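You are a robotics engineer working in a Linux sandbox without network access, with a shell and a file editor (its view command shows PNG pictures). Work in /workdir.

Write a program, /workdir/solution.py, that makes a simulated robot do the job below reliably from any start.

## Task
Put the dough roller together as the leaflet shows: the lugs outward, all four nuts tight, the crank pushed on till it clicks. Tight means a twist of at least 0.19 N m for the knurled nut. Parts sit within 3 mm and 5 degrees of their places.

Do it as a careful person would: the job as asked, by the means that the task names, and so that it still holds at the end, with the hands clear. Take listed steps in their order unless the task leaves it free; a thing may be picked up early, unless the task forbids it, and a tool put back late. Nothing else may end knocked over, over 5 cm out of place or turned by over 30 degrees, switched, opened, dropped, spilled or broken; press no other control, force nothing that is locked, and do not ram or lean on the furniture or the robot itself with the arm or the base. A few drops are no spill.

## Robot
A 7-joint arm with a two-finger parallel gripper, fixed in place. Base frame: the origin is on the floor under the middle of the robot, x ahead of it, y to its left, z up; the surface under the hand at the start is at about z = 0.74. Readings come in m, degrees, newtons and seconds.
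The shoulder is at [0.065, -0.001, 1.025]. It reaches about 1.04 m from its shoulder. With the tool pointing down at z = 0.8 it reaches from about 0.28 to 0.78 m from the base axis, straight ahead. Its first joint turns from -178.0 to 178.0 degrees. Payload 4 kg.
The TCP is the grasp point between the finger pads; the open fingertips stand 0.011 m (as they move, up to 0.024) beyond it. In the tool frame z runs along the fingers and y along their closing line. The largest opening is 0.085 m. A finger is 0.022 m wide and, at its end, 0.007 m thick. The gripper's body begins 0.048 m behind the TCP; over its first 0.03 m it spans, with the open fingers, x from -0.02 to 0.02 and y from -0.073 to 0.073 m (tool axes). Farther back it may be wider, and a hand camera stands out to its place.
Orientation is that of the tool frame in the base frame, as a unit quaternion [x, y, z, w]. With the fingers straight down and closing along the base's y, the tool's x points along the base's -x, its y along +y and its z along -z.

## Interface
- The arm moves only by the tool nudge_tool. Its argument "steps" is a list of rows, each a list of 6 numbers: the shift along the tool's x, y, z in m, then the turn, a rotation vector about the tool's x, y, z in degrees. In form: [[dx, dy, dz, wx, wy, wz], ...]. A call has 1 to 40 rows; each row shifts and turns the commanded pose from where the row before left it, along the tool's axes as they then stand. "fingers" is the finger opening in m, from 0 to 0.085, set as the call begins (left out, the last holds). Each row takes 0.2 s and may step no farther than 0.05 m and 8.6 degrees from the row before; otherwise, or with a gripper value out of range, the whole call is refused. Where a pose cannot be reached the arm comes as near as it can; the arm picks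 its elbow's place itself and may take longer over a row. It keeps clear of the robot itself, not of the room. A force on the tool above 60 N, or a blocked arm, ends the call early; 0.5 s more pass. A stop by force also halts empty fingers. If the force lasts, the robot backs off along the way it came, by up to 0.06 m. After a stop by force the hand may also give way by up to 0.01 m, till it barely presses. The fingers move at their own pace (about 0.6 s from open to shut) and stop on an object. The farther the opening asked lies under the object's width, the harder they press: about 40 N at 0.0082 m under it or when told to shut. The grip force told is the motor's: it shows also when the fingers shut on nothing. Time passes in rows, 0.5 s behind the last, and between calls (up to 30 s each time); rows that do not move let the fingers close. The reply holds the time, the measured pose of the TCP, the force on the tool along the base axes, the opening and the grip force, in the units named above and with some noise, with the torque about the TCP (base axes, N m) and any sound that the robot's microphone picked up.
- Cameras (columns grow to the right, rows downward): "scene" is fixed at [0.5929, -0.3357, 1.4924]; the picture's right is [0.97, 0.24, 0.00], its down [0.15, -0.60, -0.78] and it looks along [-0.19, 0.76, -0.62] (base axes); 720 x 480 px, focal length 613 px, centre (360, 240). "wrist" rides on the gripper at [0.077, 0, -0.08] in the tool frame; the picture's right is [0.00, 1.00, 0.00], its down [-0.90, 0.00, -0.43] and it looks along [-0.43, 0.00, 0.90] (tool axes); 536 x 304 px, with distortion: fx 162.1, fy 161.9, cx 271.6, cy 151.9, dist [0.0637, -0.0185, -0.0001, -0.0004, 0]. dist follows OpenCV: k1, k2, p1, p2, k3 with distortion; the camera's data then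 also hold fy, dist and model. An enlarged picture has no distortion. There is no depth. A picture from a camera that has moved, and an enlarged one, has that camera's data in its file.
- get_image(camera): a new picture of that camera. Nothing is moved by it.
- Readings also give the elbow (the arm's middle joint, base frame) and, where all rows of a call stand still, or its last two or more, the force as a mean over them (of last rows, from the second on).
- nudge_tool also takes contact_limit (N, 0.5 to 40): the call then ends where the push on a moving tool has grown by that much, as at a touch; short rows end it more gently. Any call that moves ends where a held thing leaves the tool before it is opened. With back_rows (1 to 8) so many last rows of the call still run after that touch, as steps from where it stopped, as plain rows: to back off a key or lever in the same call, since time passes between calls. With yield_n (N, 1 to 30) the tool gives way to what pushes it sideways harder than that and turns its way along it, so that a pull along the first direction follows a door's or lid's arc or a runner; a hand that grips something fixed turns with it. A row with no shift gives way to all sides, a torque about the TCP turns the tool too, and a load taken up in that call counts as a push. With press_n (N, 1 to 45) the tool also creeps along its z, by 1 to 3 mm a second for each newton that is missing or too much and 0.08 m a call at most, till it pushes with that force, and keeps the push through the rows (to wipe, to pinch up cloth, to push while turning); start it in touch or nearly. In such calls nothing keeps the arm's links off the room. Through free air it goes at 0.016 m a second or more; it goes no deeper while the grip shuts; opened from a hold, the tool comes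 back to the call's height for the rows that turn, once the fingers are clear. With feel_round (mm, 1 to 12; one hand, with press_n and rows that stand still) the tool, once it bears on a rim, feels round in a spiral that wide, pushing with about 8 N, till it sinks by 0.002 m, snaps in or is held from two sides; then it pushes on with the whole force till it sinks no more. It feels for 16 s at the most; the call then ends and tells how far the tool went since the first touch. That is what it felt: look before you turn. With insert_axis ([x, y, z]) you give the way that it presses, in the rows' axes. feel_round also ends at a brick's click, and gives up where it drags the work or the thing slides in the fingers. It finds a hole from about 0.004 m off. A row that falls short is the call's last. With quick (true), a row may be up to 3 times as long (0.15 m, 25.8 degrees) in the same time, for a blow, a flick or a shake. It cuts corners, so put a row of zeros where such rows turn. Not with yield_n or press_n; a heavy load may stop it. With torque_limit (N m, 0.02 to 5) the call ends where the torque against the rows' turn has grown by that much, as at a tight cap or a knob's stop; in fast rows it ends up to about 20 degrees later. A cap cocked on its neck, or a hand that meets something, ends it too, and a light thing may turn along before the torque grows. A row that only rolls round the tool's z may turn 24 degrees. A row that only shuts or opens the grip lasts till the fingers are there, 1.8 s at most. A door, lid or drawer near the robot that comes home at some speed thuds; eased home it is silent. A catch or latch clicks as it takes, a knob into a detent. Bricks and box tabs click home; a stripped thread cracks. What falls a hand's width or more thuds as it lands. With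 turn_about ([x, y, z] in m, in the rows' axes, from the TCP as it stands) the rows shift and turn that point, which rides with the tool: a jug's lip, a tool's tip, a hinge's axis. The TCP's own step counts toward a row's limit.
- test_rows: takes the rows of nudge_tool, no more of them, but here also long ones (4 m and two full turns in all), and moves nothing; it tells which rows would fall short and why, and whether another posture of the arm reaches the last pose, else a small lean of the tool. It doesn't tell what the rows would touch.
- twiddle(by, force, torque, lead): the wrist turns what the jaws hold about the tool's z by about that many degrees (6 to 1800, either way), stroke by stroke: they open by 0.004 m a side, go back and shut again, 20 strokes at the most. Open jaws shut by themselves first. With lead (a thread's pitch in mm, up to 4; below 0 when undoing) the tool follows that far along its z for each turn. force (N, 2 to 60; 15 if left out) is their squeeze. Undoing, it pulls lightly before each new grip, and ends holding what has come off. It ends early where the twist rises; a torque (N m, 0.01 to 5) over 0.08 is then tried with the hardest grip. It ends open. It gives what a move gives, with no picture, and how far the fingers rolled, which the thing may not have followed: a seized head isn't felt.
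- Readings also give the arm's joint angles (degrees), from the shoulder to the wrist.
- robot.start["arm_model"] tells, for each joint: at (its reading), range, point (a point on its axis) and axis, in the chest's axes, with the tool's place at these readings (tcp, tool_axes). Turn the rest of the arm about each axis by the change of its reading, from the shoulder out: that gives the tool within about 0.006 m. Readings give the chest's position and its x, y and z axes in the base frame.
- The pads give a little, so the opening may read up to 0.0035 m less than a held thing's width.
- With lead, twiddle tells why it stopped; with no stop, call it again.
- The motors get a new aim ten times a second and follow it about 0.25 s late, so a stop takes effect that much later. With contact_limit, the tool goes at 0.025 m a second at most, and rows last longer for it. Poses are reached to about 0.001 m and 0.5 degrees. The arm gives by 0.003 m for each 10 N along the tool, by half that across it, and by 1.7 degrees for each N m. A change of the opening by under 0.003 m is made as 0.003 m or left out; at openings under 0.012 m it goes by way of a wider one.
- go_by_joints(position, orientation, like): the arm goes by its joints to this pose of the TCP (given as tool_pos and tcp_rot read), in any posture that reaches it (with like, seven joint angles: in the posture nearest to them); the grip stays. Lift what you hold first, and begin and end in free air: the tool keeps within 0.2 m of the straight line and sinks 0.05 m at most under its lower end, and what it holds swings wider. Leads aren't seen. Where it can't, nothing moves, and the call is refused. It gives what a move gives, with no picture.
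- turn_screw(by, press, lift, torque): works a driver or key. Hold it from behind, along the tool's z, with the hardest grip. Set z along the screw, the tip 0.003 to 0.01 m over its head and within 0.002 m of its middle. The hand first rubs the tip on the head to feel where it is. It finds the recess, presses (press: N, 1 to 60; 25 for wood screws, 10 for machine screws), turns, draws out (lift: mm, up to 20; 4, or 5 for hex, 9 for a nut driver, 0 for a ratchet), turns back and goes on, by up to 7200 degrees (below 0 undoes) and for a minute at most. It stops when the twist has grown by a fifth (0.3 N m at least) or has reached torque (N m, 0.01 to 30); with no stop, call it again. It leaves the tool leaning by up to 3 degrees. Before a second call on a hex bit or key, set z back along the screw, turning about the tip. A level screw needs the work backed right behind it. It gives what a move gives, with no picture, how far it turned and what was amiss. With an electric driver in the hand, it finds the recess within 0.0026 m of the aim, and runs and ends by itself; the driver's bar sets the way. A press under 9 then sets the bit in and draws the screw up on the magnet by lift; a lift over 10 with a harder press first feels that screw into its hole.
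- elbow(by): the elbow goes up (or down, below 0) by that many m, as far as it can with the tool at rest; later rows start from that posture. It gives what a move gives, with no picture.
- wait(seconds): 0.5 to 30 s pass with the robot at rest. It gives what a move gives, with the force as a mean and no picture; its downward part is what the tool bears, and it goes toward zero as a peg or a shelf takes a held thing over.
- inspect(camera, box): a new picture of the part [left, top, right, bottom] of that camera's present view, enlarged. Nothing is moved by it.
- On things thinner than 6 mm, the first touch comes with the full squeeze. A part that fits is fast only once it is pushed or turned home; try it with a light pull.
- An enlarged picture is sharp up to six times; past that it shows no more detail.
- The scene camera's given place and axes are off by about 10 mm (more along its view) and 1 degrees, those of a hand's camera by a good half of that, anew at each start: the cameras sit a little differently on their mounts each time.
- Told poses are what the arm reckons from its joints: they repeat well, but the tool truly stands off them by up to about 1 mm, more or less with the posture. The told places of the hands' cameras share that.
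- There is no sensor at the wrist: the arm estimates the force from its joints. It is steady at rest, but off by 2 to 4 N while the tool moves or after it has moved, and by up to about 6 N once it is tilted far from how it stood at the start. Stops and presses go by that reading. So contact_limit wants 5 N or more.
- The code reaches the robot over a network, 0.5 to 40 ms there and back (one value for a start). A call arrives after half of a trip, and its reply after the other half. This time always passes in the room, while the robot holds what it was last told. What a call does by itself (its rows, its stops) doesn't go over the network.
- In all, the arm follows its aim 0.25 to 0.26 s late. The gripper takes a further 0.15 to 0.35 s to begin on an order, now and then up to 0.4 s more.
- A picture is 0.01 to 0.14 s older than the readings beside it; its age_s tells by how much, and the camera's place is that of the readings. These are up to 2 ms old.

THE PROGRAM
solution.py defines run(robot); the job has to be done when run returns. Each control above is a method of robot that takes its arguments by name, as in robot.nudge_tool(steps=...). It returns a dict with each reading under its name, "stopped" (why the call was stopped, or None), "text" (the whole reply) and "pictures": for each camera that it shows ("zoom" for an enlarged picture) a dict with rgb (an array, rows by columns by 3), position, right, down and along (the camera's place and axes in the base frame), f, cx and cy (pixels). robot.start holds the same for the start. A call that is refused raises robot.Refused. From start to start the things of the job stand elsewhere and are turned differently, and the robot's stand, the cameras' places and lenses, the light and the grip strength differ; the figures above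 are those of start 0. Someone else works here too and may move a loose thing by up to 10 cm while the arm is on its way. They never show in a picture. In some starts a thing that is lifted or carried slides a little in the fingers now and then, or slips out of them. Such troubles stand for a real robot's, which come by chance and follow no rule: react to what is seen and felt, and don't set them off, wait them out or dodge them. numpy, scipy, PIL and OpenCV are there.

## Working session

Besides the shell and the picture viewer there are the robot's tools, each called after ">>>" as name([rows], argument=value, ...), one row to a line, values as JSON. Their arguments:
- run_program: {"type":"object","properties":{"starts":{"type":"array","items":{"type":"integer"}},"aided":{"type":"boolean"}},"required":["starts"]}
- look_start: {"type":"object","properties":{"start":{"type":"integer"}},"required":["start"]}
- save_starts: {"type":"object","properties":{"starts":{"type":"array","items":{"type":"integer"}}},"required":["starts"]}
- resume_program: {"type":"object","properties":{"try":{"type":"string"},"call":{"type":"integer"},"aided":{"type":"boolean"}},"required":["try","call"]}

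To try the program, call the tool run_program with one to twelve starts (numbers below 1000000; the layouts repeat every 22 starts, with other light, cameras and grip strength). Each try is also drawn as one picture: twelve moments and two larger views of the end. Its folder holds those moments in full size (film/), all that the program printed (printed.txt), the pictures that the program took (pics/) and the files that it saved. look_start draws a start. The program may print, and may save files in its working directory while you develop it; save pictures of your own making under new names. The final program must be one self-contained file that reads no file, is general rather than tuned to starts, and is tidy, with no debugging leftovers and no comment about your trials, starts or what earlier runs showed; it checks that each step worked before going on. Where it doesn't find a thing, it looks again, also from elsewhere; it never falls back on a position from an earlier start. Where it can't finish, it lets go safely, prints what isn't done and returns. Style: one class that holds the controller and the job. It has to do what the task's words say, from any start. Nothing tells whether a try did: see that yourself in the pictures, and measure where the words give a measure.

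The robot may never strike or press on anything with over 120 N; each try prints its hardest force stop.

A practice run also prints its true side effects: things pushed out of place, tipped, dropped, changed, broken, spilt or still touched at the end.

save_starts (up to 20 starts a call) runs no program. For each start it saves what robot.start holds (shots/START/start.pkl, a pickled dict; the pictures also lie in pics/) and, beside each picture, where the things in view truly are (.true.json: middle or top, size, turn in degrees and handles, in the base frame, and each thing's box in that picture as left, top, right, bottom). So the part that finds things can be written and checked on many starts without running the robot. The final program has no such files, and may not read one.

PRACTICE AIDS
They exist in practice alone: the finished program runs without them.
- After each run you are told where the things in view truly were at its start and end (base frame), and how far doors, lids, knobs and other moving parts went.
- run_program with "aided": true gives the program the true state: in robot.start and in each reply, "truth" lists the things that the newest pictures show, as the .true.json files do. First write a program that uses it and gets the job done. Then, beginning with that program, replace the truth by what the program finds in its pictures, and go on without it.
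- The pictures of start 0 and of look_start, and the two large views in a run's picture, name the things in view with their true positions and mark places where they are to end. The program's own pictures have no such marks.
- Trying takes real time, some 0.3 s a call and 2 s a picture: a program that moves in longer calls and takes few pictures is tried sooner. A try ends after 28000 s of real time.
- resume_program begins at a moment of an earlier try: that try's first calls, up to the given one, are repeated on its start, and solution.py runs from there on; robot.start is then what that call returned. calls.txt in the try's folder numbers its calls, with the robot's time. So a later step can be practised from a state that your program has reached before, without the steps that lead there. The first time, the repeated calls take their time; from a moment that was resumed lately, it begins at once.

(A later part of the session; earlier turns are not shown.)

```bash
cd /workdir; cat src/d_vision.py
```

```text
# ---------------------------------------------------------------- pictures

def make_view(picture):
    """A picture without distortion, with its camera's told pose."""
    rgb = np.asarray(picture["rgb"], np.uint8)
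    f, cx, cy = picture["f"], picture["cx"] - 0.5, picture["cy"] - 0.5
    if picture.get("dist") is not None:
        lens = np.array([[f, 0, cx], [0, picture.get("fy", f), cy], [0, 0, 1]])
        ideal = np.array([[f, 0, cx], [0, f, cy], [0, 0, 1]])
        rgb = cv2.undistort(rgb, lens, np.array(picture["dist"], float), None, ideal)
    told = shift(*picture["position"])
    u, _, v = np.linalg.svd(np.column_stack([picture["right"], picture["down"], picture["along"]]))
    told[:3, :3] = u @ v
    lab = cv2.cvtColor(rgb.astype(np.float32) / 255, cv2.COLOR_RGB2Lab)
    return Record(rgb=rgb, lab=cv2.GaussianBlur(lab, (0, 0), 0.7) * np.float32([1, 1.5, 1.5]), f=f,
                  centre=np.array([cx, cy]), size=np.array(rgb.shape[1::-1]), told=told, pose=told,
                  blockers=[], hand=None, table=None, colours=None)


def ramp(values, low, high):
    return np.clip((values - low) / (high - low), 0, 1)


def paint(view, table=None):
    """Gives each pixel its share of each of COLOURS, judged against the table's colour."""
    logs = np.log(cv2.GaussianBlur(view.rgb.astype(np.float32), (0, 0), 0.8) + 8)
    tone = np.dstack([logs[..., 0] - logs[..., 1], logs[..., 2] - logs[..., 1], logs[..., 1]])
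    expected, slack = ((0.09, -0.23), 0.13) if table is None else (table[:2], 0.05)
    tan = (np.abs(tone[..., :2] - expected) < slack).all(2)
    if tan.mean() > 0.08:
        table = np.median(tone[tan], axis=0)
    view.table = np.array([0.09, -0.23, 4.9]) if table is None else table
    warm, blue, light = np.moveaxis(tone - view.table.astype(np.float32), 2, 0)
    green = ramp(-warm, 0.17, 0.35)
    red = ramp(warm, 0.35, 0.6) * ramp(blue, -0.3, -0.1)
    plain = (1 - green) * (1 - red)
    brass = ramp(-blue - 0.8 * warm, 0.15, 0.35) * plain
    grey = ramp(blue, 0.05, 0.12) * plain
    wood = ramp(warm, 0.06, 0.13) * ramp(-blue, 0.03, 0.12) * plain * (1 - brass)
    view.colours = np.dstack([green, red, brass, grey * ramp(light, -0.8, -0.5),
                              grey * ramp(-light, 0.3, 0.55), wood])
    view.bare = (np.abs(warm) < 0.07) & (np.abs(blue) < 0.08)
    return view


def project(view, points):
    """Pixels of points given in the camera's frame."""
    return view.centre + view.f * points[..., :2] / np.maximum(points[..., 2:], 0.005)


def cast(view, pixels, height):
    """Where the rays through these pixels meet the level plane at that height."""
    pixels = np.asarray(pixels, float)
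    rays = np.concatenate([(pixels - view.centre) / view.f, np.ones(pixels.shape[:-1] + (1,))], -1)
    rays = rays @ view.pose[:3, :3].T
    return view.pose[:3, 3] + rays * (height - view.pose[2, 3]) / np.minimum(rays[..., 2:], -1e-3)


def visible_edges(shape, pose, view, most=400, border=3, blocked=True):
    """The shape's edge points that show in the view, with their pixels and edge normals."""
    relative = inverse(view.pose) @ pose
    eye = inverse(relative)[:3, 3]
    sight = eye - shape.points
    sight /= np.linalg.norm(sight, axis=1, keepdims=True)
    left, right = (shape.left * sight).sum(1), (shape.right * sight).sum(1)
    outline = (left > 0) != (right > 0)
    seen = carry(relative, shape.points)
    pixels = project(view, seen)
    along = project(view, seen + shape.tangents @ relative[:3, :3].T * 1e-4) - pixels
    length = np.linalg.norm(along, axis=1) * 1e4
    keep = outline | (shape.sharp & (np.minimum(left, right) > 0.12))
    keep &= (seen[:, 2] > 0.02) & (pixels > border).all(1) & (pixels < view.size - 1 - border).all(1)
    keep &= length * seen[:, 2] > 0.25 * view.f
    index = np.flatnonzero(keep)
    if len(index):
        run = np.cumsum(length[index] * shape.lengths[index])
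        index = index[np.unique((run / max(2.0, run[-1] / (1.5 * most))).astype(int), return_index=True)[1]]
        index = index[~hidden(shape, shape.points[index], eye)]
    camera = view.pose[:3, 3]
    ray = carry(pose, shape.middle) - camera
    for other, place in view.blockers if blocked else ():
        aside = carry(place, other.middle) - camera
        aside -= ray * np.clip(aside @ ray / (ray @ ray), 0, 1)
        if len(index) and np.linalg.norm(aside) < shape.radius + other.radius:
            back = inverse(place)
            index = index[~hidden(other, carry(back @ pose, shape.points[index]), carry(back, camera))]
    normals = along[index, ::-1] * (1, -1) * 1e4 / length[index, None]
    outward = (shape.left[index] + shape.right[index]) @ relative[:3, :3].T
    normals[((project(view, seen[index] + outward * 1e-4) - pixels[index]) * normals).sum(1) < 0] *= -1
    return Record(points=shape.points[index], pixels=pixels[index], normals=normals,
                  outline=outline[index], scale=view.f / seen[index, 2], index=index)


def sample(image, pixels):
    return cv2.remap(image, pixels.astype(np.float32), None, cv2.INTER_LINEAR, borderMode=cv2.BORDER_REPLICATE)


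def edge_peaks(view, edges, reach, count=3):
    """The strongest colour steps along each edge normal: offsets in pixels, and strengths."""
    steps = np.arange(-reach - 2, reach + 3)
    line = edges.pixels[:, None] + steps[None, :, None] * edges.normals[:, None]
    side = (edges.normals[:, ::-1] * (1.2, -1.2))[:, None]
    colours = sum(sample(view.lab, line + k * side) for k in (-1, 0, 1)) / 3
    slope = np.linalg.norm(colours[:, 2:] - colours[:, :-2], axis=2)
    before, at, after = slope[:, :-2], slope[:, 1:-1], slope[:, 2:]
    peaks = np.where((at >= before) & (at > after), at, 0.0)
    offsets = steps[2:-2] + 0.5 * (before - after) / np.minimum(before - 2 * at + after, -1e-6)
    best = np.argsort(-peaks, axis=1)[:, :count]
    return np.take_along_axis(offsets, best, 1), np.take_along_axis(peaks, best, 1)


def fit_edges(shape, views, place, spread, reaches, start=None, most=400):
    """Finds the numbers x for which the shape's edges meet those of the pictures.

    place(x, view) gives the poses of the shape and of the camera; spread is how far each number is
    expected to lie from zero; reaches are the search widths of the rounds. Also gives the share of
    the edge points that found an edge, and the count of edge points.
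    """
    spread = np.asarray(spread, float)
    x = np.zeros(len(spread)) if start is None else np.array(start, float)

    def across(numbers, view, edges):
        pose, camera = place(numbers, view)
        pixels = project(view, carry(inverse(camera) @ pose, edges.points))
        return ((pixels - edges.pixels) * edges.normals).sum(1)

    share, total = 0.0, 0
    for reach in reaches:
        matches = []
        for view in views:
            pose, view.pose = place(x, view)
            edges = visible_edges(shape, pose, view, most)
            if len(edges.points) >= 6:
                pixels = int(np.clip(np.ceil(reach * np.median(edges.scale)), 2, 45))
                matches.append((view, edges, pixels, *edge_peaks(view, edges, pixels)))
        if not matches:
            return x, 0.0, 0
        slopes = [np.column_stack([across(x + step, view, edges) for step in np.diag(spread * 1e-3)]) * 1e3
                  for view, edges, *_ in matches]
        move = np.zeros(len(x))
        for narrowing in (0.7, 0.5, 0.35, 0.25):
            normal, pull, met = np.eye(len(x)), -(x / spread + move), []
            for (view, edges, pixels, offsets, strengths), slope in zip(matches, slopes):
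                misses = offsets - (slope @ move)[:, None]
                trust = strengths ** 2 / (strengths ** 2 + 36)
                weights = trust / (1 + (misses / max(0.7, pixels * narrowing)) ** 2) ** 2
                pick = np.arange(len(misses)), (weights * np.sqrt(strengths)).argmax(1)
                weight = weights[pick] * np.where(edges.outline, 1.0, 0.5)
                normal += slope.T @ (slope * weight[:, None])
                pull += slope.T @ (weight * misses[pick])
                near = np.abs(misses) < np.maximum(1.2, 0.35 * MM * edges.scale)[:, None]
                met.append((trust * near).max(1))
            move += np.linalg.solve(normal, pull)
        x = x + move * spread
        met = np.concatenate(met)
        share, total = met.mean(), len(met)
    for view in views:
        view.pose = place(x, view)[1]
    return x, share, total


def colour_match(shape, pose, view):
    """How well the shape's outline has its own colour inside and another outside (0 to 1)."""
    edges = visible_edges(shape, pose, view, 200)
    if edges.outline.sum() < 6:
        return 0.0
    step = (np.maximum(1.5, shape.inset * edges.scale)[:, None] * edges.normals)[edges.outline]
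    own = shape.colours[edges.index][edges.outline]
    inside, outside = (view.colours[(*np.clip(edges.pixels[edges.outline] + way * step, 0, view.size - 1)
                                     .round().astype(int).T[::-1], own)] for way in (-1, 1))
    return float(np.mean(inside * (1 - 0.7 * outside)))


def slide_templates(shape, view, poses, radius, grain):
    """Slides the shape, in each of these poses, over the picture; gives (score, pose) best first."""
    depth = carry(inverse(view.pose) @ poses[0], shape.middle)[2]
    if depth < 0.03:
        return []
    zoom = min(1.0, depth / view.f / grain)
    lab = cv2.resize(view.lab, None, fx=zoom, fy=zoom, interpolation=cv2.INTER_AREA)
    colours = [cv2.resize(layer, lab.shape[1::-1], interpolation=cv2.INTER_AREA) for layer in cv2.split(view.colours)]
    dx, dy = (cv2.Sobel(lab, cv2.CV_32F, *order, scale=0.25) for order in ((1, 0), (0, 1)))
    maps = []
    for angle in np.arange(8) * np.pi / 8:
        along = np.linalg.norm(dx * np.cos(angle) + dy * np.sin(angle), axis=2)
        beside = np.linalg.norm(dy * np.cos(angle) - dx * np.sin(angle), axis=2)
        step = np.maximum(along - beside, 0)
        maps.append(cv2.GaussianBlur(step / (step + 8), (0, 0), 0.8))
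    reach = int(np.ceil(radius * view.f * zoom / depth))
    maps = np.pad(np.array(maps + colours).astype(np.float32),
                  ((0, 0), (reach + 4,) * 2, (reach + 4,) * 2))
    windows = np.lib.stride_tricks.sliding_window_view(maps, (2 * reach + 1,) * 2, axis=(1, 2))

    def total(layers, pixels):
        columns, rows = (pixels + 4).round().astype(int).T
        return windows[layers, rows, columns].sum(0)

    found = []
    for pose in poses:
        edges = visible_edges(shape, pose, view, 90)
        rim_points = edges.outline
        if rim_points.sum() < 10:
            continue
        pixels = (edges.pixels + 0.5) * zoom - 0.5
        ways = np.round(np.arctan2(edges.normals[:, 1], edges.normals[:, 0]) * 8 / np.pi).astype(int) % 8
        own, step = 8 + shape.colours[edges.index][rim_points], 1.5 * edges.normals[rim_points]
        score = total(ways, pixels) / (len(ways) + 10) + 0.6 * (
            total(own, pixels[rim_points] - step) - 0.7 * total(own, pixels[rim_points] + step)) / (len(own) + 10)
        row, column = np.unravel_index(score.argmax(), score.shape)
        middle = carry(pose, shape.middle)
        pixel = project(view, carry(inverse(view.pose), middle)) + (np.array([column, row]) - reach) / zoom
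        found.append((score.max(), shift(*cast(view, pixel, middle[2]) - middle) @ pose))
    return sorted(found, key=lambda entry: -entry[0])


def fit_lying(shape, pose, views, reaches, askew=False):
    """Fits a shape that lies level, or else askew; gives its pose and a mark from 0 to 1."""
    middle = shift(*carry(pose, shape.middle))
    lift, tip = (0.004, 0.08) if askew else (0.0005, 1e-5)

    def place(x, view):
        return middle @ twist(x) @ inverse(middle) @ pose, view.pose

    x, share, count = fit_edges(shape, views, place, [0.005, 0.005, lift, tip, tip, 0.1], reaches)
    pose = place(x, views[0])[0]
    colour = np.mean([colour_match(shape, pose, view) for view in views])
    return pose, float(np.sqrt(share * colour) * count / (count + 10))


def best_depth(shape, pose, views):
    """Moves a pose along the first picture's line of sight till the shape has its colours in the others."""
    ray = unit(carry(pose, shape.middle) - views[0].pose[:3, 3])
    steps = np.arange(-0.04, 0.041, 0.002)
    points = carry(pose, shape.points) + steps[:, None, None] * ray
    scores = -abs(steps)
    for view in views[1:]:
        pixels = project(view, carry(inverse(view.pose), points))
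        columns, rows = np.clip(pixels, 0, view.size - 1).round().astype(int).T
        scores += view.colours[rows, columns, shape.colours[:, None]].mean(0)
    return shift(*ray * steps[np.convolve(scores, np.ones(3), "same").argmax()]) @ pose


def locate(shape, views, poses, radius, grain=0.001, tries=3, askew=False):
    """Fits of a lying shape within radius of these poses, as (pose, mark), the best first."""
    fits, tried = [(poses[0], 0.0)], []
    reaches = np.array([4, 3, 2, 1.5, 1, 0.7] if askew else [3, 2, 1, 0.7]) * grain
    apart = 8 * grain + 0.4 * askew * shape.radius
    for _, pose in slide_templates(shape, views[0], poses, radius, grain):
        if all(gap(pose, other)[1] > 20 or gap(pose, other)[0] > apart for other in tried):
            tried.append(pose)
            guess = best_depth(shape, pose, views) if askew and views[1:] else pose
            fits.append(fit_lying(shape, guess, views, reaches, askew))
            if len(tried) == tries:
                break
    return sorted(fits, key=lambda fit: -fit[1])


def in_sight(shape, pose, view):
    """The share of a shape's edges that is neither hidden nor out of the picture."""
    return len(visible_edges(shape, pose, view, 10000).index) / max(
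        1, len(visible_edges(shape, pose, view, 10000, -10000, blocked=False).index))


def evidence(shape, pose, view, mark):
    """Weighs a fit's mark by the length of the edges that show, so that shapes can be compared."""
    edges = visible_edges(shape, pose, view, 10000)
    return (mark - 0.3) * np.maximum(shape.lengths[edges.index], 2 / edges.scale).sum()


def around(point, radius):
    return point + radius * np.vstack([np.eye(3), -np.eye(3)])


def colour_at(view, points, colours, but=None):
    """The share of these colours at these points; None if the picture has no clear sight of them all."""
    seen = carry(inverse(view.pose), points)
    pixels = project(view, seen)
    if seen[:, 2].min() < 0.05 or (np.abs(pixels / view.size - 0.5) > 0.48).any():
        return None
    for other, place in view.blockers:
        back = inverse(place)
        if place is not but and hidden(other, carry(back, points), carry(back, view.pose[:3, 3])).any():
            return None
    columns, rows = pixels.round().astype(int).T
    return sum(view.colours[rows, columns, COLOURS.index(colour)].mean() for colour in colours)


def is_missing(shape, pose, view):
    """Whether the picture has a clear sight of a part's place, and lacks the part's colour there."""
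    corners = carry(pose, shape.corners[0])
    middle = corners.mean(0)
    share = colour_at(view, middle + (corners - middle) * 0.5, shape.tints[:1], pose)
    return share is not None and share < 0.12 and np.linalg.norm(middle - view.pose[:3, 3]) < 0.6


def roller_kind(pose, view):
    """Tells the rollers apart by the long shaft end; None if its place is out of sight."""
    points = np.array([(x, y, 0) for x in range(116, 146, 3) for y in (-2, 0, 2)]) * MM
    share = colour_at(view, carry(pose, points), ("pale", "black"))
    return None if share is None else "driving roller" if share > 0.4 else "idle roller"


def cover(view, shape, pose, tints=COLOURS):
    """The pixels that a shape's solids of these colours cover, and a rim round them."""
    mask = np.zeros(view.size[::-1], np.uint8)
    for corners, tint in zip(shape.corners, shape.tints):
        seen = carry(inverse(view.pose) @ pose, corners)
        if tint in tints and (seen[:, 2] > 0.005).any():
            pixels = np.clip(project(view, seen), -1e4, 1e4).round().astype(np.int32)
            cv2.fillConvexPoly(mask, cv2.convexHull(pixels), 1)
    return cv2.dilate(mask, np.ones((5, 5), np.uint8)) > 0


def unexplained(view, colour):
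    """The pixels of a colour that the known things do not account for."""
    mask = view.colours[..., COLOURS.index(colour)] > 0.5
    for shape, pose in view.blockers:
        mask &= ~cover(view, shape, pose, set(COLOURS) - {"green", "wood"} | {colour})
    return mask


def blobs(view, colour, height, whole=True, bare=0.1):
    """Unexplained patches of a colour, as (middle at that height, area), the largest first.

    whole leaves out those that run into the hand or out of the picture; bare is the least share of
    the table's colour round a patch.
    """
    mask = unexplained(view, colour)
    mask = cv2.morphologyEx(mask.astype(np.uint8), cv2.MORPH_CLOSE, np.ones((3, 3), np.uint8))
    _, labels, stats, centres = cv2.connectedComponentsWithStats(mask)
    edge = np.pad(np.zeros(view.size[::-1] - 4, bool), 2, constant_values=True)
    if view.hand:
        edge |= cv2.dilate(cover(view, *view.hand).astype(np.uint8), np.ones((5, 5), np.uint8)) > 0
    cut = set(labels[edge]) if whole else ()
    found = []
    for label, ((left, top, wide, high, area), centre) in enumerate(zip(stats, centres)):
        if label and label not in cut and area >= 8:
            middle = cast(view, centre, height)
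            ray = np.linalg.norm(middle - view.pose[:3, 3])
            ground = view.bare[max(0, top - 20):top + high + 20, max(0, left - 20):left + wide + 20]
            if ray < 2.5 and ground.mean() >= bare:
                found.append((middle, area * carry(inverse(view.pose), middle)[2] ** 3 / ray / view.f ** 2))
    return sorted(found, key=lambda entry: -entry[1])


def triangulate(ray, colour, views):
    """Of the points along a line of sight, the first at which other pictures show a patch of that colour too."""
    scores = np.linspace(0.2, 0, len(ray))
    for view in views:
        patches = cv2.GaussianBlur(unexplained(view, colour).astype(np.float32), (0, 0), 3)
        scores += sample(patches, project(view, carry(inverse(view.pose), ray))[None])[0]
    return ray[scores.argmax()]
```

```bash
cd /workdir; cat src/e_plan.py; sed -n 1,300p src/f_job.py
```

```text
# ---------------------------------------------------------------- the arm

def measure_arm(start):
    """The arm's shoulder, its three lengths, and its joint limits less a margin."""
    model = start["arm_model"]
    points = np.array(model["point"] + [model["tcp"]]) + start["chest position"]
    upper, fore, hand = np.linalg.norm(np.diff(points[1::2], axis=0), axis=1)
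    limits = np.array(model["range"]) + np.array([8, 6, 6, 6, 6, 5, 12])[:, None] * (1, -1)
    return Record(shoulder=np.r_[points[0, :2], points[1, 2]], upper=upper, fore=fore, hand=hand, limits=limits)


def posture(arm, tool):
    """The joint angles that reach a tool pose with the elbow up, or None."""
    way = tool[:3, 3] - arm.hand * tool[:3, 2] - arm.shoulder
    span = np.linalg.norm(way)
    cosine = (span ** 2 - arm.upper ** 2 - arm.fore ** 2) / (2 * arm.upper * arm.fore)
    if abs(cosine) >= 1 or np.hypot(*way[:2]) < 0.19:
        return None
    bend = np.arccos(cosine)
    pitch = np.arccos(way[2] / span) - np.arctan2(arm.fore * np.sin(bend), arm.upper + arm.fore * cosine)
    swing, pitch, bend = heading(way), np.degrees(pitch), np.degrees(bend)
    rest = (turn("z", swing) @ turn("y", pitch + bend))[:3, :3].T @ tool[:3, :3]
    side, fold, roll = heading(rest[:, 2]), angle_between(rest[:, 2], UP), heading(rest[2] * (1, -1, 0))
    if abs(side) > 90:
        side, fold, roll = side + 180, -fold, roll + 180
    joints = wrap(np.array([swing, pitch, 0, bend, -side, fold, -roll]))
    return joints if ((joints > arm.limits[:, 0]) & (joints < arm.limits[:, 1])).all() else None


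def tool_at(arm, joints):
    """The tool pose at these joint angles."""
    pose = shift(*arm.shoulder)
    for (twist_by, fold_by), length in zip(np.reshape(joints[:6], (3, 2)) * [(1, 1), (-1, 1), (-1, 1)],
                                           (arm.upper, arm.fore, arm.hand)):
        pose = pose @ turn("z", twist_by) @ turn("y", fold_by) @ shift(z=length)
    return pose @ turn("z", 180 - joints[6])


def strain(arm, tool, turning=False):
    """How awkward a tool pose is for the arm, where the wrist may have to turn a nut; infinite out of reach."""
    joints = posture(arm, tool)
    if joints is None:
        return np.inf
    roll = 0.1 * abs(joints[6] - 80) if turning else 0.03 * abs(joints[6])
    return (0.15 * angle_between(tool[:3, 2], -UP) + roll + 0.6 * max(0, 35 - joints[3])
            + 0.4 * max(0, 20 - abs(joints[5])))


def link_points(arm, tool, joints):
    """Points along the middle of the wrist and the forearm."""
    wrist = tool[:3, 3] - arm.hand * tool[:3, 2]
    elbow = arm.shoulder + arm.upper * (turn("z", joints[0]) @ turn("y", joints[1]))[:3, 2]
    return np.vstack([wrist + 0.03 * tool[:3, 2], np.linspace(wrist, elbow, 10)])


def way_up(arm, tool, legs, top):
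    """Tool poses along these legs and then up to the height top, keeping within reach; or None."""
    poses = [tool]
    for leg in legs:
        poses.append(shift(*leg) @ poses[-1])
    if any(posture(arm, pose) is None for pose in poses):
        return None
    while poses[-1][2, 3] < top - MM:
        raised = shift(z=min(0.03, top - poses[-1][2, 3])) @ poses[-1]
        outward = unit((raised[:3, 3] - arm.hand * raised[:3, 2] - arm.shoulder) * (1, 1, 0))
        for step in np.r_[0:-0.05:-0.004, 0.004:0.03:0.004]:
            joints = posture(arm, shift(*outward * step) @ raised)
            if joints is not None and joints[3] > 20:
                break
        else:
            return None
        poses.append(shift(*outward * step) @ raised)
    return poses


def room_along(arm, poses, bodies, obstacles, enough):
    """The least distance of the forearm and of bodies that ride on the tool from the obstacles."""
    least = enough
    for a, b in zip(poses[:1] + poses, poses):
        for tool, (shape, pose) in product(between(a, b, 0.008), bodies):
            least = clearance(shape, tool @ pose, obstacles, least)
            if least <= 0:
                return least
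    for tool in poses:
        points = link_points(arm, tool, posture(arm, tool))
        for shape, pose in obstacles:
            if shape.radius > 0.15:
                least = min(least, distances(shape, carry(inverse(pose), points)).min() - 0.05)
    return least


def wriggle(arm, part, grip, obstacles):
    """Short legs along the roomiest way by which the hand, with or without a part, gets up out of a tight place."""
    tool, hand = part.pose @ grip.pose, hand_shape(round(grip.width + 6))
    across = unit(tool[:3, 1] * (1, 1, 0))
    steps = np.array([0.009 * across, 0.009 * np.cross(UP, across), 0.006 * UP])
    heap, seen = [(-6, 0, [(0, 0, 0)])], set()
    while heap and len(seen) < 3000:
        worst, _, cells = heappop(heap)
        if cells[-1][2] >= 24:
            return list(np.diff(cells, axis=0) @ steps)
        for move in product((0, -1, 1), (0, -1, 1), (1, 0)):
            cell = tuple(np.add(cells[-1], move))
            if cell[2] and cell not in seen:
                seen.add(cell)
                moved = shift(*cell @ steps)
                joints = posture(arm, moved @ tool)
                if (joints is not None and joints[3] > 15
                        and clearance(hand, moved @ tool, [(part.shape, part.pose)], MM) > 0.5 * MM):
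                    room = int(min(clearance(hand, moved @ tool, obstacles, 6.5 * MM),
                                   clearance(part.shape, moved @ part.pose, obstacles, 6.5 * MM) + MM) / MM)
                    if room >= 2:
                        heappush(heap, (max(worst, -room), -cell[2], cells + [cell]))
    return None


# ---------------------------------------------------------------- grips, seats and rests

def grip_lines(kind):
    """Where a part can be pinched: (middle and closing line as a pose's origin and y, width in mm,
    how far the fingertips go past the middle in mm, cost, whether the part can be fitted so)."""
    def at(x, y, z):
        return shift(x * MM, y * MM, z * MM)

    along_x, along_z = turn("z", 90), turn("x", 90)
    if kind in BLOCKS:
        height, lug_low, lug_high = BLOCKS[kind]
        lug = (lug_low + lug_high) / 2
        return [(at(8.9, 0, lug) @ along_x, 44.2, 6, 0, True), (at(27.2, 0, lug), 14.9, 4.5, 14, True),
                (at(0, 0, height / 2), 36, 6, 8, False), (at(0, 0, height / 2) @ along_z, height, 6, 8, False)]
    if kind in ROLLERS:
        return [(at(-2, 0, 0) @ turn("x", spin), 44, 6.5, 0, True) for spin in np.arange(0, 180, 5.625)]
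    if kind == "nut":
        return [(at(0, 0, 10.4) @ turn("z", spin), 26.2, 4.3, 0, True) for spin in range(0, 180, 15)]
    if kind == "bridge":
        return [(at(0, y, 6) @ along_x, 22, 1.5, abs(y) / 6, abs(y) < 30) for y in (0, -24, 24, -36, 36)] + [
            (at(0, 0, 6) @ along_z, 12, 4.5, 0, False)]
    return [(at(21.6, 33, 0) @ along_x, 8.1, 8, 3, False), (at(21.6, 33, 0) @ along_z, 12.4, 7, 3, False)] + [
        (at(*middle, 0) @ turn("x", spin), 24.1, 8, cost, cost < 5 and spin == 0)
        for middle, cost in (((4.5, 0), 0), ((1.5, 0), 2), ((45, 65.8), 10)) for spin in range(0, 180, 30)]


def rise_for(opening, tool, table):
    """How far the tool has to rise to keep the fingertips off the table."""
    return max(0, table + 2 * MM - lowest(hand_shape(round(opening)), tool))


def grips_for(kind, pose, table, askew=False):
    """The grips on a lying part that keep the fingertips off the table; pose is the tool's in the part."""
    found = []
    for (line, width, beyond, cost, fits), flip, pitch in product(grip_lines(kind), (0, 180), range(0, 360, 5)):
        tool = pose @ line @ turn("x", flip) @ turn("y", pitch)
        slant = 0 if kind in ROLLERS else abs(tool[2, 1])
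        if tool[2, 2] > -0.42 or slant > (0.75 if askew else 0.2):
            continue
        tool = tool @ shift(z=(beyond - 11 - finger_rise(width)) * MM)
        up = unit(UP - tool[2, 1] * tool[:3, 1])
        rise = rise_for(width, tool, table) / up[2]
        if rise > 9 * MM:
            continue
        held = inverse(pose) @ shift(*up * rise) @ tool
        skew = angle_between(held[:3, 2], -UP) if kind == "nut" else 0
        unseen = max(0, -carry(inverse(held), shape_of(kind).middle)[0])
        found.append(Record(pose=held, width=width, cost=cost + 30 * slant + (rise + 0.8 * unseen) / MM,
                            fits=fits and skew < 11, skew=skew))
    return found


def seats_for(kind):
    """For each part of a kind its seat in the frame, and its way in (backward from the seat, in mm)."""
    sides = [shift(-CHEEK * MM) @ turn("z", 180), shift(CHEEK * MM)]
    if kind == "nut":
        return [(side @ shift(0, y * MM, 0.168), (0, 0, 18)) for side in sides for y in (-STUD, STUD)]
    if kind == "crank":
        return [(shift((SHAFT_END - BORE) * MM, 0, 0.090), (BORE + 4, 0, 0))]
    height, entry = {"bush": (70, 90), "driving roller": (90, 78), "spacer": (90, 70), "idle roller": (136, 32),
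                     "pressure block": (136, 27), "bridge": (POST_TOP, 30)}[kind]
    return [(side @ shift(z=height * MM), (0, 0, entry)) for side in ([np.eye(4)] if kind in ROLLERS else sides)]


def twins(kind):
    """The turns of a part in its seat that come to the same."""
    axis, step = {"nut": ("z", 15), "bridge": ("z", 180), "crank": ("x", 10), "driving roller": ("x", 22.5),
                  "idle roller": ("x", 22.5)}.get(kind, ("z", 360))
    return [turn(axis, angle) for angle in np.arange(0, 360, step)]


def grounded(shape, pose):
    """The pose, turned like this one, in which a shape stands on the origin."""
    return shift(*-carry(pose, shape.middle)[:2], -lowest(shape, pose)) @ pose


def rests(kind):
    """The ways in which a part can lie on the table, the upright one first."""
    if kind in BLOCKS:
        turns = [np.eye(4), turn("x", 90), turn("x", -90), turn("y", -90), turn("x", 180)]
    elif kind in ROLLERS:
        turns = [turn("y", 1.3)]
    else:
        turns = [turn("x", angle) for angle in {"nut": (0, 90, 180), "bridge": (0, 90), "crank": (0, 180)}[kind]]
    return [grounded(shape_of(kind), pose) for pose in turns]


def lying_poses(kind, spot, table, level):
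    """Poses in which a part may lie at a spot: upright, in its other rests, or askew on something."""
    shape = shape_of(kind)
    lying = [shift(z=CRADLE_AXIS * MM)] * (kind in ROLLERS) + rests(kind)
    yaws = range(0, 360, 4 if kind in ROLLERS else 9)
    poses = [shift(*spot[:2], table) @ turn("z", yaw) @ rest for rest in lying[:1 if level else None]
             for yaw in ([0] if kind == "nut" and abs(rest[2, 2]) > 0.9 else yaws)]
    if level:
        return poses
    if kind in ROLLERS:
        turns = [turn("z", yaw) @ turn("y", tilt) for yaw in yaws for tilt in (-24, -12, 0, 12, 24)]
    else:
        vectors = Rotation.random(400 if kind == "nut" else 3000, 0).as_rotvec()
        turns = [twist(np.r_[0, 0, 0, vector]) for vector in vectors]
    return poses + [shift(*spot) @ turned @ shift(*-shape.middle) for turned in turns]


# ---------------------------------------------------------------- the job

STEPS = ("bush", "driving roller", "spacer", "idle roller", "pressure block", "bridge", "nut", "crank")
# Patches of colour that may be parts: colour, least and most area, kinds.
PATCHES = (("pale", 2.5e-3, 2.5e-2, tuple(ROLLERS)), ("pale", 2e-4, 4e-3, ("spacer",)),
           ("green", 2.5e-4, 4e-3, ("bridge", "crank")), ("brass", 2e-4, 3e-3, ("bush",)),
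           ("red", 2e-4, 3e-3, ("pressure block",)), ("black", 1.3e-4, 1.6e-3, ("nut",)))
# Spots to look at in a search, in the frame's axes.
STATIONS = ((-0.3, -0.03), (0.28, -0.03), (0.12, 0.22), (0.0, -0.17), (-0.14, 0.17), (0.36, 0.2), (-0.42, -0.16),
            (0.36, -0.17))
# Ways in which a part may have slid in the fingers (mm, mm, degrees).
SLIDES = [(across, along, pitch) for across, along in ((0, 0), (0, 6), (-6, 2), (6, 2)) for pitch in (-14, 0, 14)]
CRUISE = 0.33  # the height over the table at which the hand travels
AMPLE = 6 * MM  # room enough round the hand
SURE = 0.45  # the least mark of a fit that counts as a part
PITCH, THREAD = 1 * MM, 6.4 * MM  # a nut's travel for each turn, and in all
TIGHT = 0.19  # N m


def thing(kind, pose, askew=False):
    return Record(kind=kind, shape=shape_of(kind), pose=pose, askew=askew, regrips=0)


def doubt(kinds):
    """How far the middle of a part may lie from that of its patch of colour."""
    return 0.06 if kinds[0] in ROLLERS or "crank" in kinds else 0.025


def place_for(pose, entry, cost=0.0, seat=None, turning=False):
    """Where a part may be let go, the way in (backward from there), and the seat in which it then ends."""
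    return Record(pose=pose, entry=entry, cost=cost, seat=seat, turning=turning)


class DoughRollerJob:
    """Controller and job. A step that goes wrong raises RuntimeError; the part is then tried anew."""

    def __init__(self, robot):
        self.robot = robot
        self.arm = measure_arm(robot.start)
        self.frame, self.fixed, self.loose, self.held = None, [], [], None
        self.ground = []  # spots where the table is known to be
        self.way = []  # the tool poses by which the hand gets back up into free air
        self.put = None  # the plan for the seat last aimed at
        self.mishap = None  # where a part was lost
        self.bad_grips, self.unfound, self.clicked = [], set(), False
        self.read(robot.start)
        self.lens = robot.start["pictures"]["wrist"]
        self.camera = inverse(self.tool) @ make_view(self.lens).told
        self.mount = np.eye(4)
        self.table, self.table_colour = 0.74, None

    # ------------------------------------------------------------ moving

    def read(self, reply):
        """Takes in the readings of a call; tells why the call stopped early, if it did."""
        self.reply = reply
        for line in reply["text"].splitlines():
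            if line.startswith("heard"):
                self.clicked = "pop" not in line and (self.clicked or "snap" in line or "click" in line)
        self.tool = shift(*reply["tool_pos"])
        self.tool[:3, :3] = Rotation.from_quat(reply["tcp_rot"]).as_matrix()
        self.aim = self.tool
        if self.held and reply["opening"] / MM < self.held.grip.width - 6:
            kind, self.held = self.held.kind, None
            self.mishap = self.tool[:3, 3] * (1, 1, 0) + self.table * UP
            if self.put and gap(self.tool, self.put.loaded[1])[0] > 0.1:
                self.put = None
            raise RuntimeError(f"the {kind} has left the fingers")
        return reply["stopped"]

    def follow(self, poses, step=0.03, **options):
        """Moves the tool through these poses; tells why it stopped early, if it did.

        Rows count from the commanded pose, which is not told: aim is a running guess at it.
        """
        path = [self.aim]
        for pose in poses:
            path += between(path[-1], pose, step)
        moves = [inverse(a) @ b for a, b in zip(path, path[1:])]
        rows = [[*map(float, move[:3, 3]), *map(float, np.degrees(rotation_vector(move)))] for move in moves]
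        for first in range(0, len(rows), 40):
            stop = self.read(self.robot.nudge_tool(steps=rows[first:first + 40], **options))
            if stop:
                return stop
        distance, angle = gap(path[-1], self.tool)
        if distance < 0.003 and angle < 1.5:
            self.aim = blend(path[-1], self.tool, 0.45)
        return None

    def move(self, poses, step=0.03, **options):
        """Moves through free air, and checks that the tool got there."""
        stop = self.follow(poses, step, **options)
        distance, angle = gap(self.tool, poses[-1])
        if distance > (0.003 if stop else 0.01) or angle > 4:
            raise RuntimeError(f"the hand did not get where it was to go ({stop})")

    def set_fingers(self, opening):
        aim = self.aim
        self.read(self.robot.nudge_tool(steps=[[0.0] * 6], fingers=float(min(opening, 85) * MM)))
        self.aim = aim

    def leave(self):
        """Goes up the rest of the way that the hand is on."""
        if len(self.way) > 1:
            ahead = 1 + int(np.argmin([min(gap(pose, self.tool)[0] for pose in between(a, b, 0.003))
                                       for a, b in zip(self.way, self.way[1:])]))
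            if ahead == 1 and gap(self.tool, self.way[1])[0] > 0.004:
                self.move([self.way[1]], 0.01)
            if len(self.way) > 2:
                self.move(self.way[max(ahead, 2):])
        self.way = []

    def back_out(self):
        """Gets the hand into free air after a mishap: by the way it came, or else straight up."""
        for attempt in range(4):
            try:
                if attempt >= 2:
                    self.way, rise = [], max(0.0, self.table + CRUISE - self.tool[2, 3])
                    self.follow([shift(z=rise) @ self.tool], contact_limit=15)
                return self.leave()
            except (RuntimeError, self.robot.Refused) as trouble:
                print(f"backing out: {trouble}")

    def hop(self, pose, joints, halvings=3):
        """Goes to a pose by the joints; where that is refused, by way of the posture halfway there."""
        try:
            return self.read(self.robot.go_by_joints(
                position=pose[:3, 3].tolist(), orientation=Rotation.from_matrix(pose[:3, :3]).as_quat().tolist(),
                like=joints.tolist()))
        except self.robot.Refused:
            if not halvings:
                return self.follow([pose])
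        middle = (joints + self.reply["joint angles"]) / 2
        while middle[1] > -30 and tool_at(self.arm, middle)[2, 3] < self.table + CRUISE:
            middle[1] -= 2
        return self.hop(tool_at(self.arm, middle), middle, halvings - 1) or self.hop(pose, joints, halvings - 1)

    def fly(self, way):
        """Goes to the top of a way."""
        self.leave()
        top, joints = way[-1], posture(self.arm, way[-1])
        if np.abs(joints - self.reply["joint angles"]).max() > 5:
            stop = self.hop(top, joints)
            if stop or gap(self.tool, top)[0] > 0.03:
                raise RuntimeError(f"the arm did not get across ({stop})")

    def descend(self, way, until=1):
        """Goes down a way, to its last stretch."""
        self.way = way
        if len(way) > until:
            self.move(way[until:][::-1])

    def go_before(self, way):
        """Goes to the beginning of a way's last stretch, from anywhere."""
        if gap(self.tool, way[1])[0] > 0.02:
            self.fly(way)
            self.descend(way)
        else:
            self.way = way
            self.move([way[1]], 0.004)

    def settle(self, pose, back):
        """Comes to a pose again and again from a little way back, till the joints' friction is made up for."""
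        for _ in range(5):
            self.move([shift(*back * 0.006) @ pose, pose], 0.002)
            miss = self.tool[:3, 3] - pose[:3, 3]
            if np.linalg.norm(np.cross(miss, back)) < 0.35 * MM and gap(self.tool, pose)[1] < 0.35:
                break

    # ------------------------------------------------------------ planning

    def obstacles(self, but=None):
        return [(item.shape, item.pose) for item in self.fixed + self.loose if item is not but]

    def plan_way(self, tool, choices, opening, but=None, load=None, beside=None):
        """The roomiest way up from a tool pose that begins with one of these choices of legs.

        load rides on the tool and must be clear after the first leg; beside stays where it is.
        """
        hand, obstacles = hand_shape(round(opening)), self.obstacles(but)
        best = None
        for legs in choices:
            poses = way_up(self.arm, tool, legs, self.table + CRUISE)
            if poses is None or lowest(hand, tool) < self.table + MM:
                continue
            if beside and room_along(self.arm, poses[:3], [(hand, np.eye(4))], [beside], MM) < min(
                    0.4 * MM, clearance(hand, tool, [beside]) - 0.2 * MM):
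                continue
            room = room_along(self.arm, poses, [(hand, np.eye(4))], obstacles, AMPLE)
            if room < (0.1 * MM if self.held else MM) or (best and room <= best.room):
                continue
            if load and room_along(self.arm, poses[1:], [load], obstacles, 2 * MM) < MM:
                continue
            best = Record(poses=poses, room=room, cost=1.2 * ((AMPLE - room) / MM) ** 2)
            if room >= AMPLE:
                break
        return best

    def plan_call(self, part, grip, place, slacks, lift=None, retreat=None):
        """The ways of the empty and of the loaded hand to a part that lies, or is to lie, at place.

        slacks are by how much the empty fingers may be wider than the part (mm), the preferred first;
        lift and retreat prescribe the first legs of the loaded and of the empty hand.
        """
        tool = place @ grip.pose
        back = -tool[:3, 2]
        taken = part is self.held
        if not taken and clearance(hand_shape(round(grip.width + 4)), tool, [(part.shape, place)], 2 * MM) < 1.5 * MM:
            return None
        lifts = [lift] if lift else [[0.04 * UP], [0.012 * UP, 0.12 * back], [0.09 * UP]]
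        retreats = [retreat] if retreat else [[0.055 * back], [0.055 * UP], [0.055 * back, 0.08 * back]]
        loaded = self.plan_way(tool, lifts, grip.width, part, load=(part.shape, inverse(grip.pose)))
        for slack in slacks if loaded else ():
            empty = self.plan_way(tool, retreats, grip.width + slack, part, beside=(part.shape, place))
            if empty:
                return Record(place=place, grip=grip, tool=tool, loaded=loaded.poses, empty=empty.poses,
                              opening=grip.width + slack, cost=max(loaded.cost, empty.cost) + slacks[0] - slack)
        return None

    def reluctance(self, tool):
        """The cost of taking hold with the tool in this pose: more, where a grip like it has failed."""
        gaps = [gap(tool, other) for other in self.bad_grips]
        return strain(self.arm, tool) + 25 * sum(distance < 0.005 and angle < 12 for distance, angle in gaps)

    def effort(self, place, grip):
        tool = place.pose @ grip.pose
        rise = np.inf if tool[2, 2] > -0.2 else rise_for(grip.width, tool, self.table)
        return np.inf if rise > 9 * MM else strain(self.arm, tool, place.turning) + place.cost + 2 * rise / MM

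    def plan_put(self, part, grip, goal, bound=np.inf):
        """The best way to bring a part in this grip to one of the goal's places."""
        best = None
        costs = [self.effort(place, grip) for place in goal]
        for rank, k in enumerate(np.argsort(costs)):
            if costs[k] >= bound - 1 or rank > (5 if best else 12):
                break
            rise = rise_for(grip.width, goal[k].pose @ grip.pose, self.table)
            call = self.plan_call(part, grip, shift(z=rise) @ goal[k].pose, (6,), [goal[k].entry])
            if call and call.cost + costs[k] < bound:
                best, call.goal = call, goal[k]
                bound = best.cost = call.cost + costs[k]
        return best

    def plan_carry(self, part, goal, bound=np.inf):
        """The best grip for taking a lying part to the goal."""
        best = None
        final = goal[0].seat is not None
        grips = [grip for grip in grips_for(part.kind, part.pose, self.table, part.askew) if grip.fits or not final]
        near = [grip.cost + 8 * grip.skew * final + self.reluctance(part.pose @ grip.pose) for grip in grips]
        far = [min(self.effort(place, grip) for place in goal) if cost < np.inf else np.inf
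               for grip, cost in zip(grips, near)]
        patience = 400
        for k in np.argsort(np.add(near, far)):
            patience -= 1
            if near[k] + far[k] >= bound or patience < 0:
                break
            pick = self.plan_call(part, grips[k], part.pose, (12, 6))
            if pick:
                cost = near[k] + pick.cost
                put = self.plan_put(part, grips[k], goal, bound - cost)
                if put:
                    best = Record(part=part, grip=grips[k], pick=pick, goal=goal, final=final, cost=cost + put.cost)
                    bound, patience = best.cost - 3, max(30, 4 * best.cost)
        return best

    def seat_goal(self, kind, pose, entry):
        """The places in which a part counts as seated; if need be, a block slides the last bit by itself."""
        entry = self.frame.pose[:3, :3] @ np.array(entry) * MM
        seats = [self.frame.pose @ pose @ twin for twin in twins(kind)]
        return [place_for(shift(z=short) @ seat, entry - short * UP, short and 35 + short / MM, seat, kind == "nut")
                for seat in seats for short in ((0, 0.007, 0.014) if kind in ("bush", "spacer") else (0,))]

    def free_stands(self, part):
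        """Roomy places on the table, among those where things have been seen standing, each turned every way."""
        hull = ConvexHull(np.array(self.ground)).equations
        grid = np.array([(x, y, 0) for x in np.arange(-0.5, 0.5, 0.025) for y in np.arange(-0.3, 0.3, 0.025)])
        spots = carry(self.frame.pose, grid)
        spots = spots[(spots[:, :2] @ hull[:, :2].T + hull[:, 2]).max(1) < 0.01 - 0.5 * part.shape.radius]
        room = np.min([np.linalg.norm(spots[:, None, :2] - carry(pose, shape.probes[::3])[None, :, :2], axis=2).min(1)
                       - (0.04 if shape.high[2] > 0.1 else 0) for shape, pose in self.obstacles(part)], axis=0)
        room -= part.shape.radius
        reach = np.linalg.norm(spots[:, :2] - self.arm.shoulder[:2], axis=1)
        costs = 60 * abs(reach - 0.5) + 400 * np.maximum(0, 0.05 - room)
        chosen = []
        for k in np.argsort(costs):
            if room[k] > 0 and all(np.linalg.norm(spots[k] - other) > 0.07 for other, _ in chosen):
                chosen.append((spots[k], costs[k]))
        return [(shift(*spot) @ turn("z", yaw), cost) for spot, cost in chosen[:5] for yaw in range(0, 360, 20)]

    def rest_goal(self, part):
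        """Where to set a part down in any of its rests, or else turned as it is; a roller goes back where it lay."""
        if part.kind in ROLLERS:
            return [place_for(part.pose, 0.025 * UP, 300)] * (part is self.held)
        now = self.tool @ inverse(part.grip.pose) if part is self.held else part.pose
        return [place_for(stand @ rest, 0.025 * UP, cost + 300 + 30 * rank) for stand, cost in self.free_stands(part)
                for rank, rest in enumerate(rests(part.kind) + [grounded(part.shape, now)])]

    def regrip_goals(self, part, seat):
```

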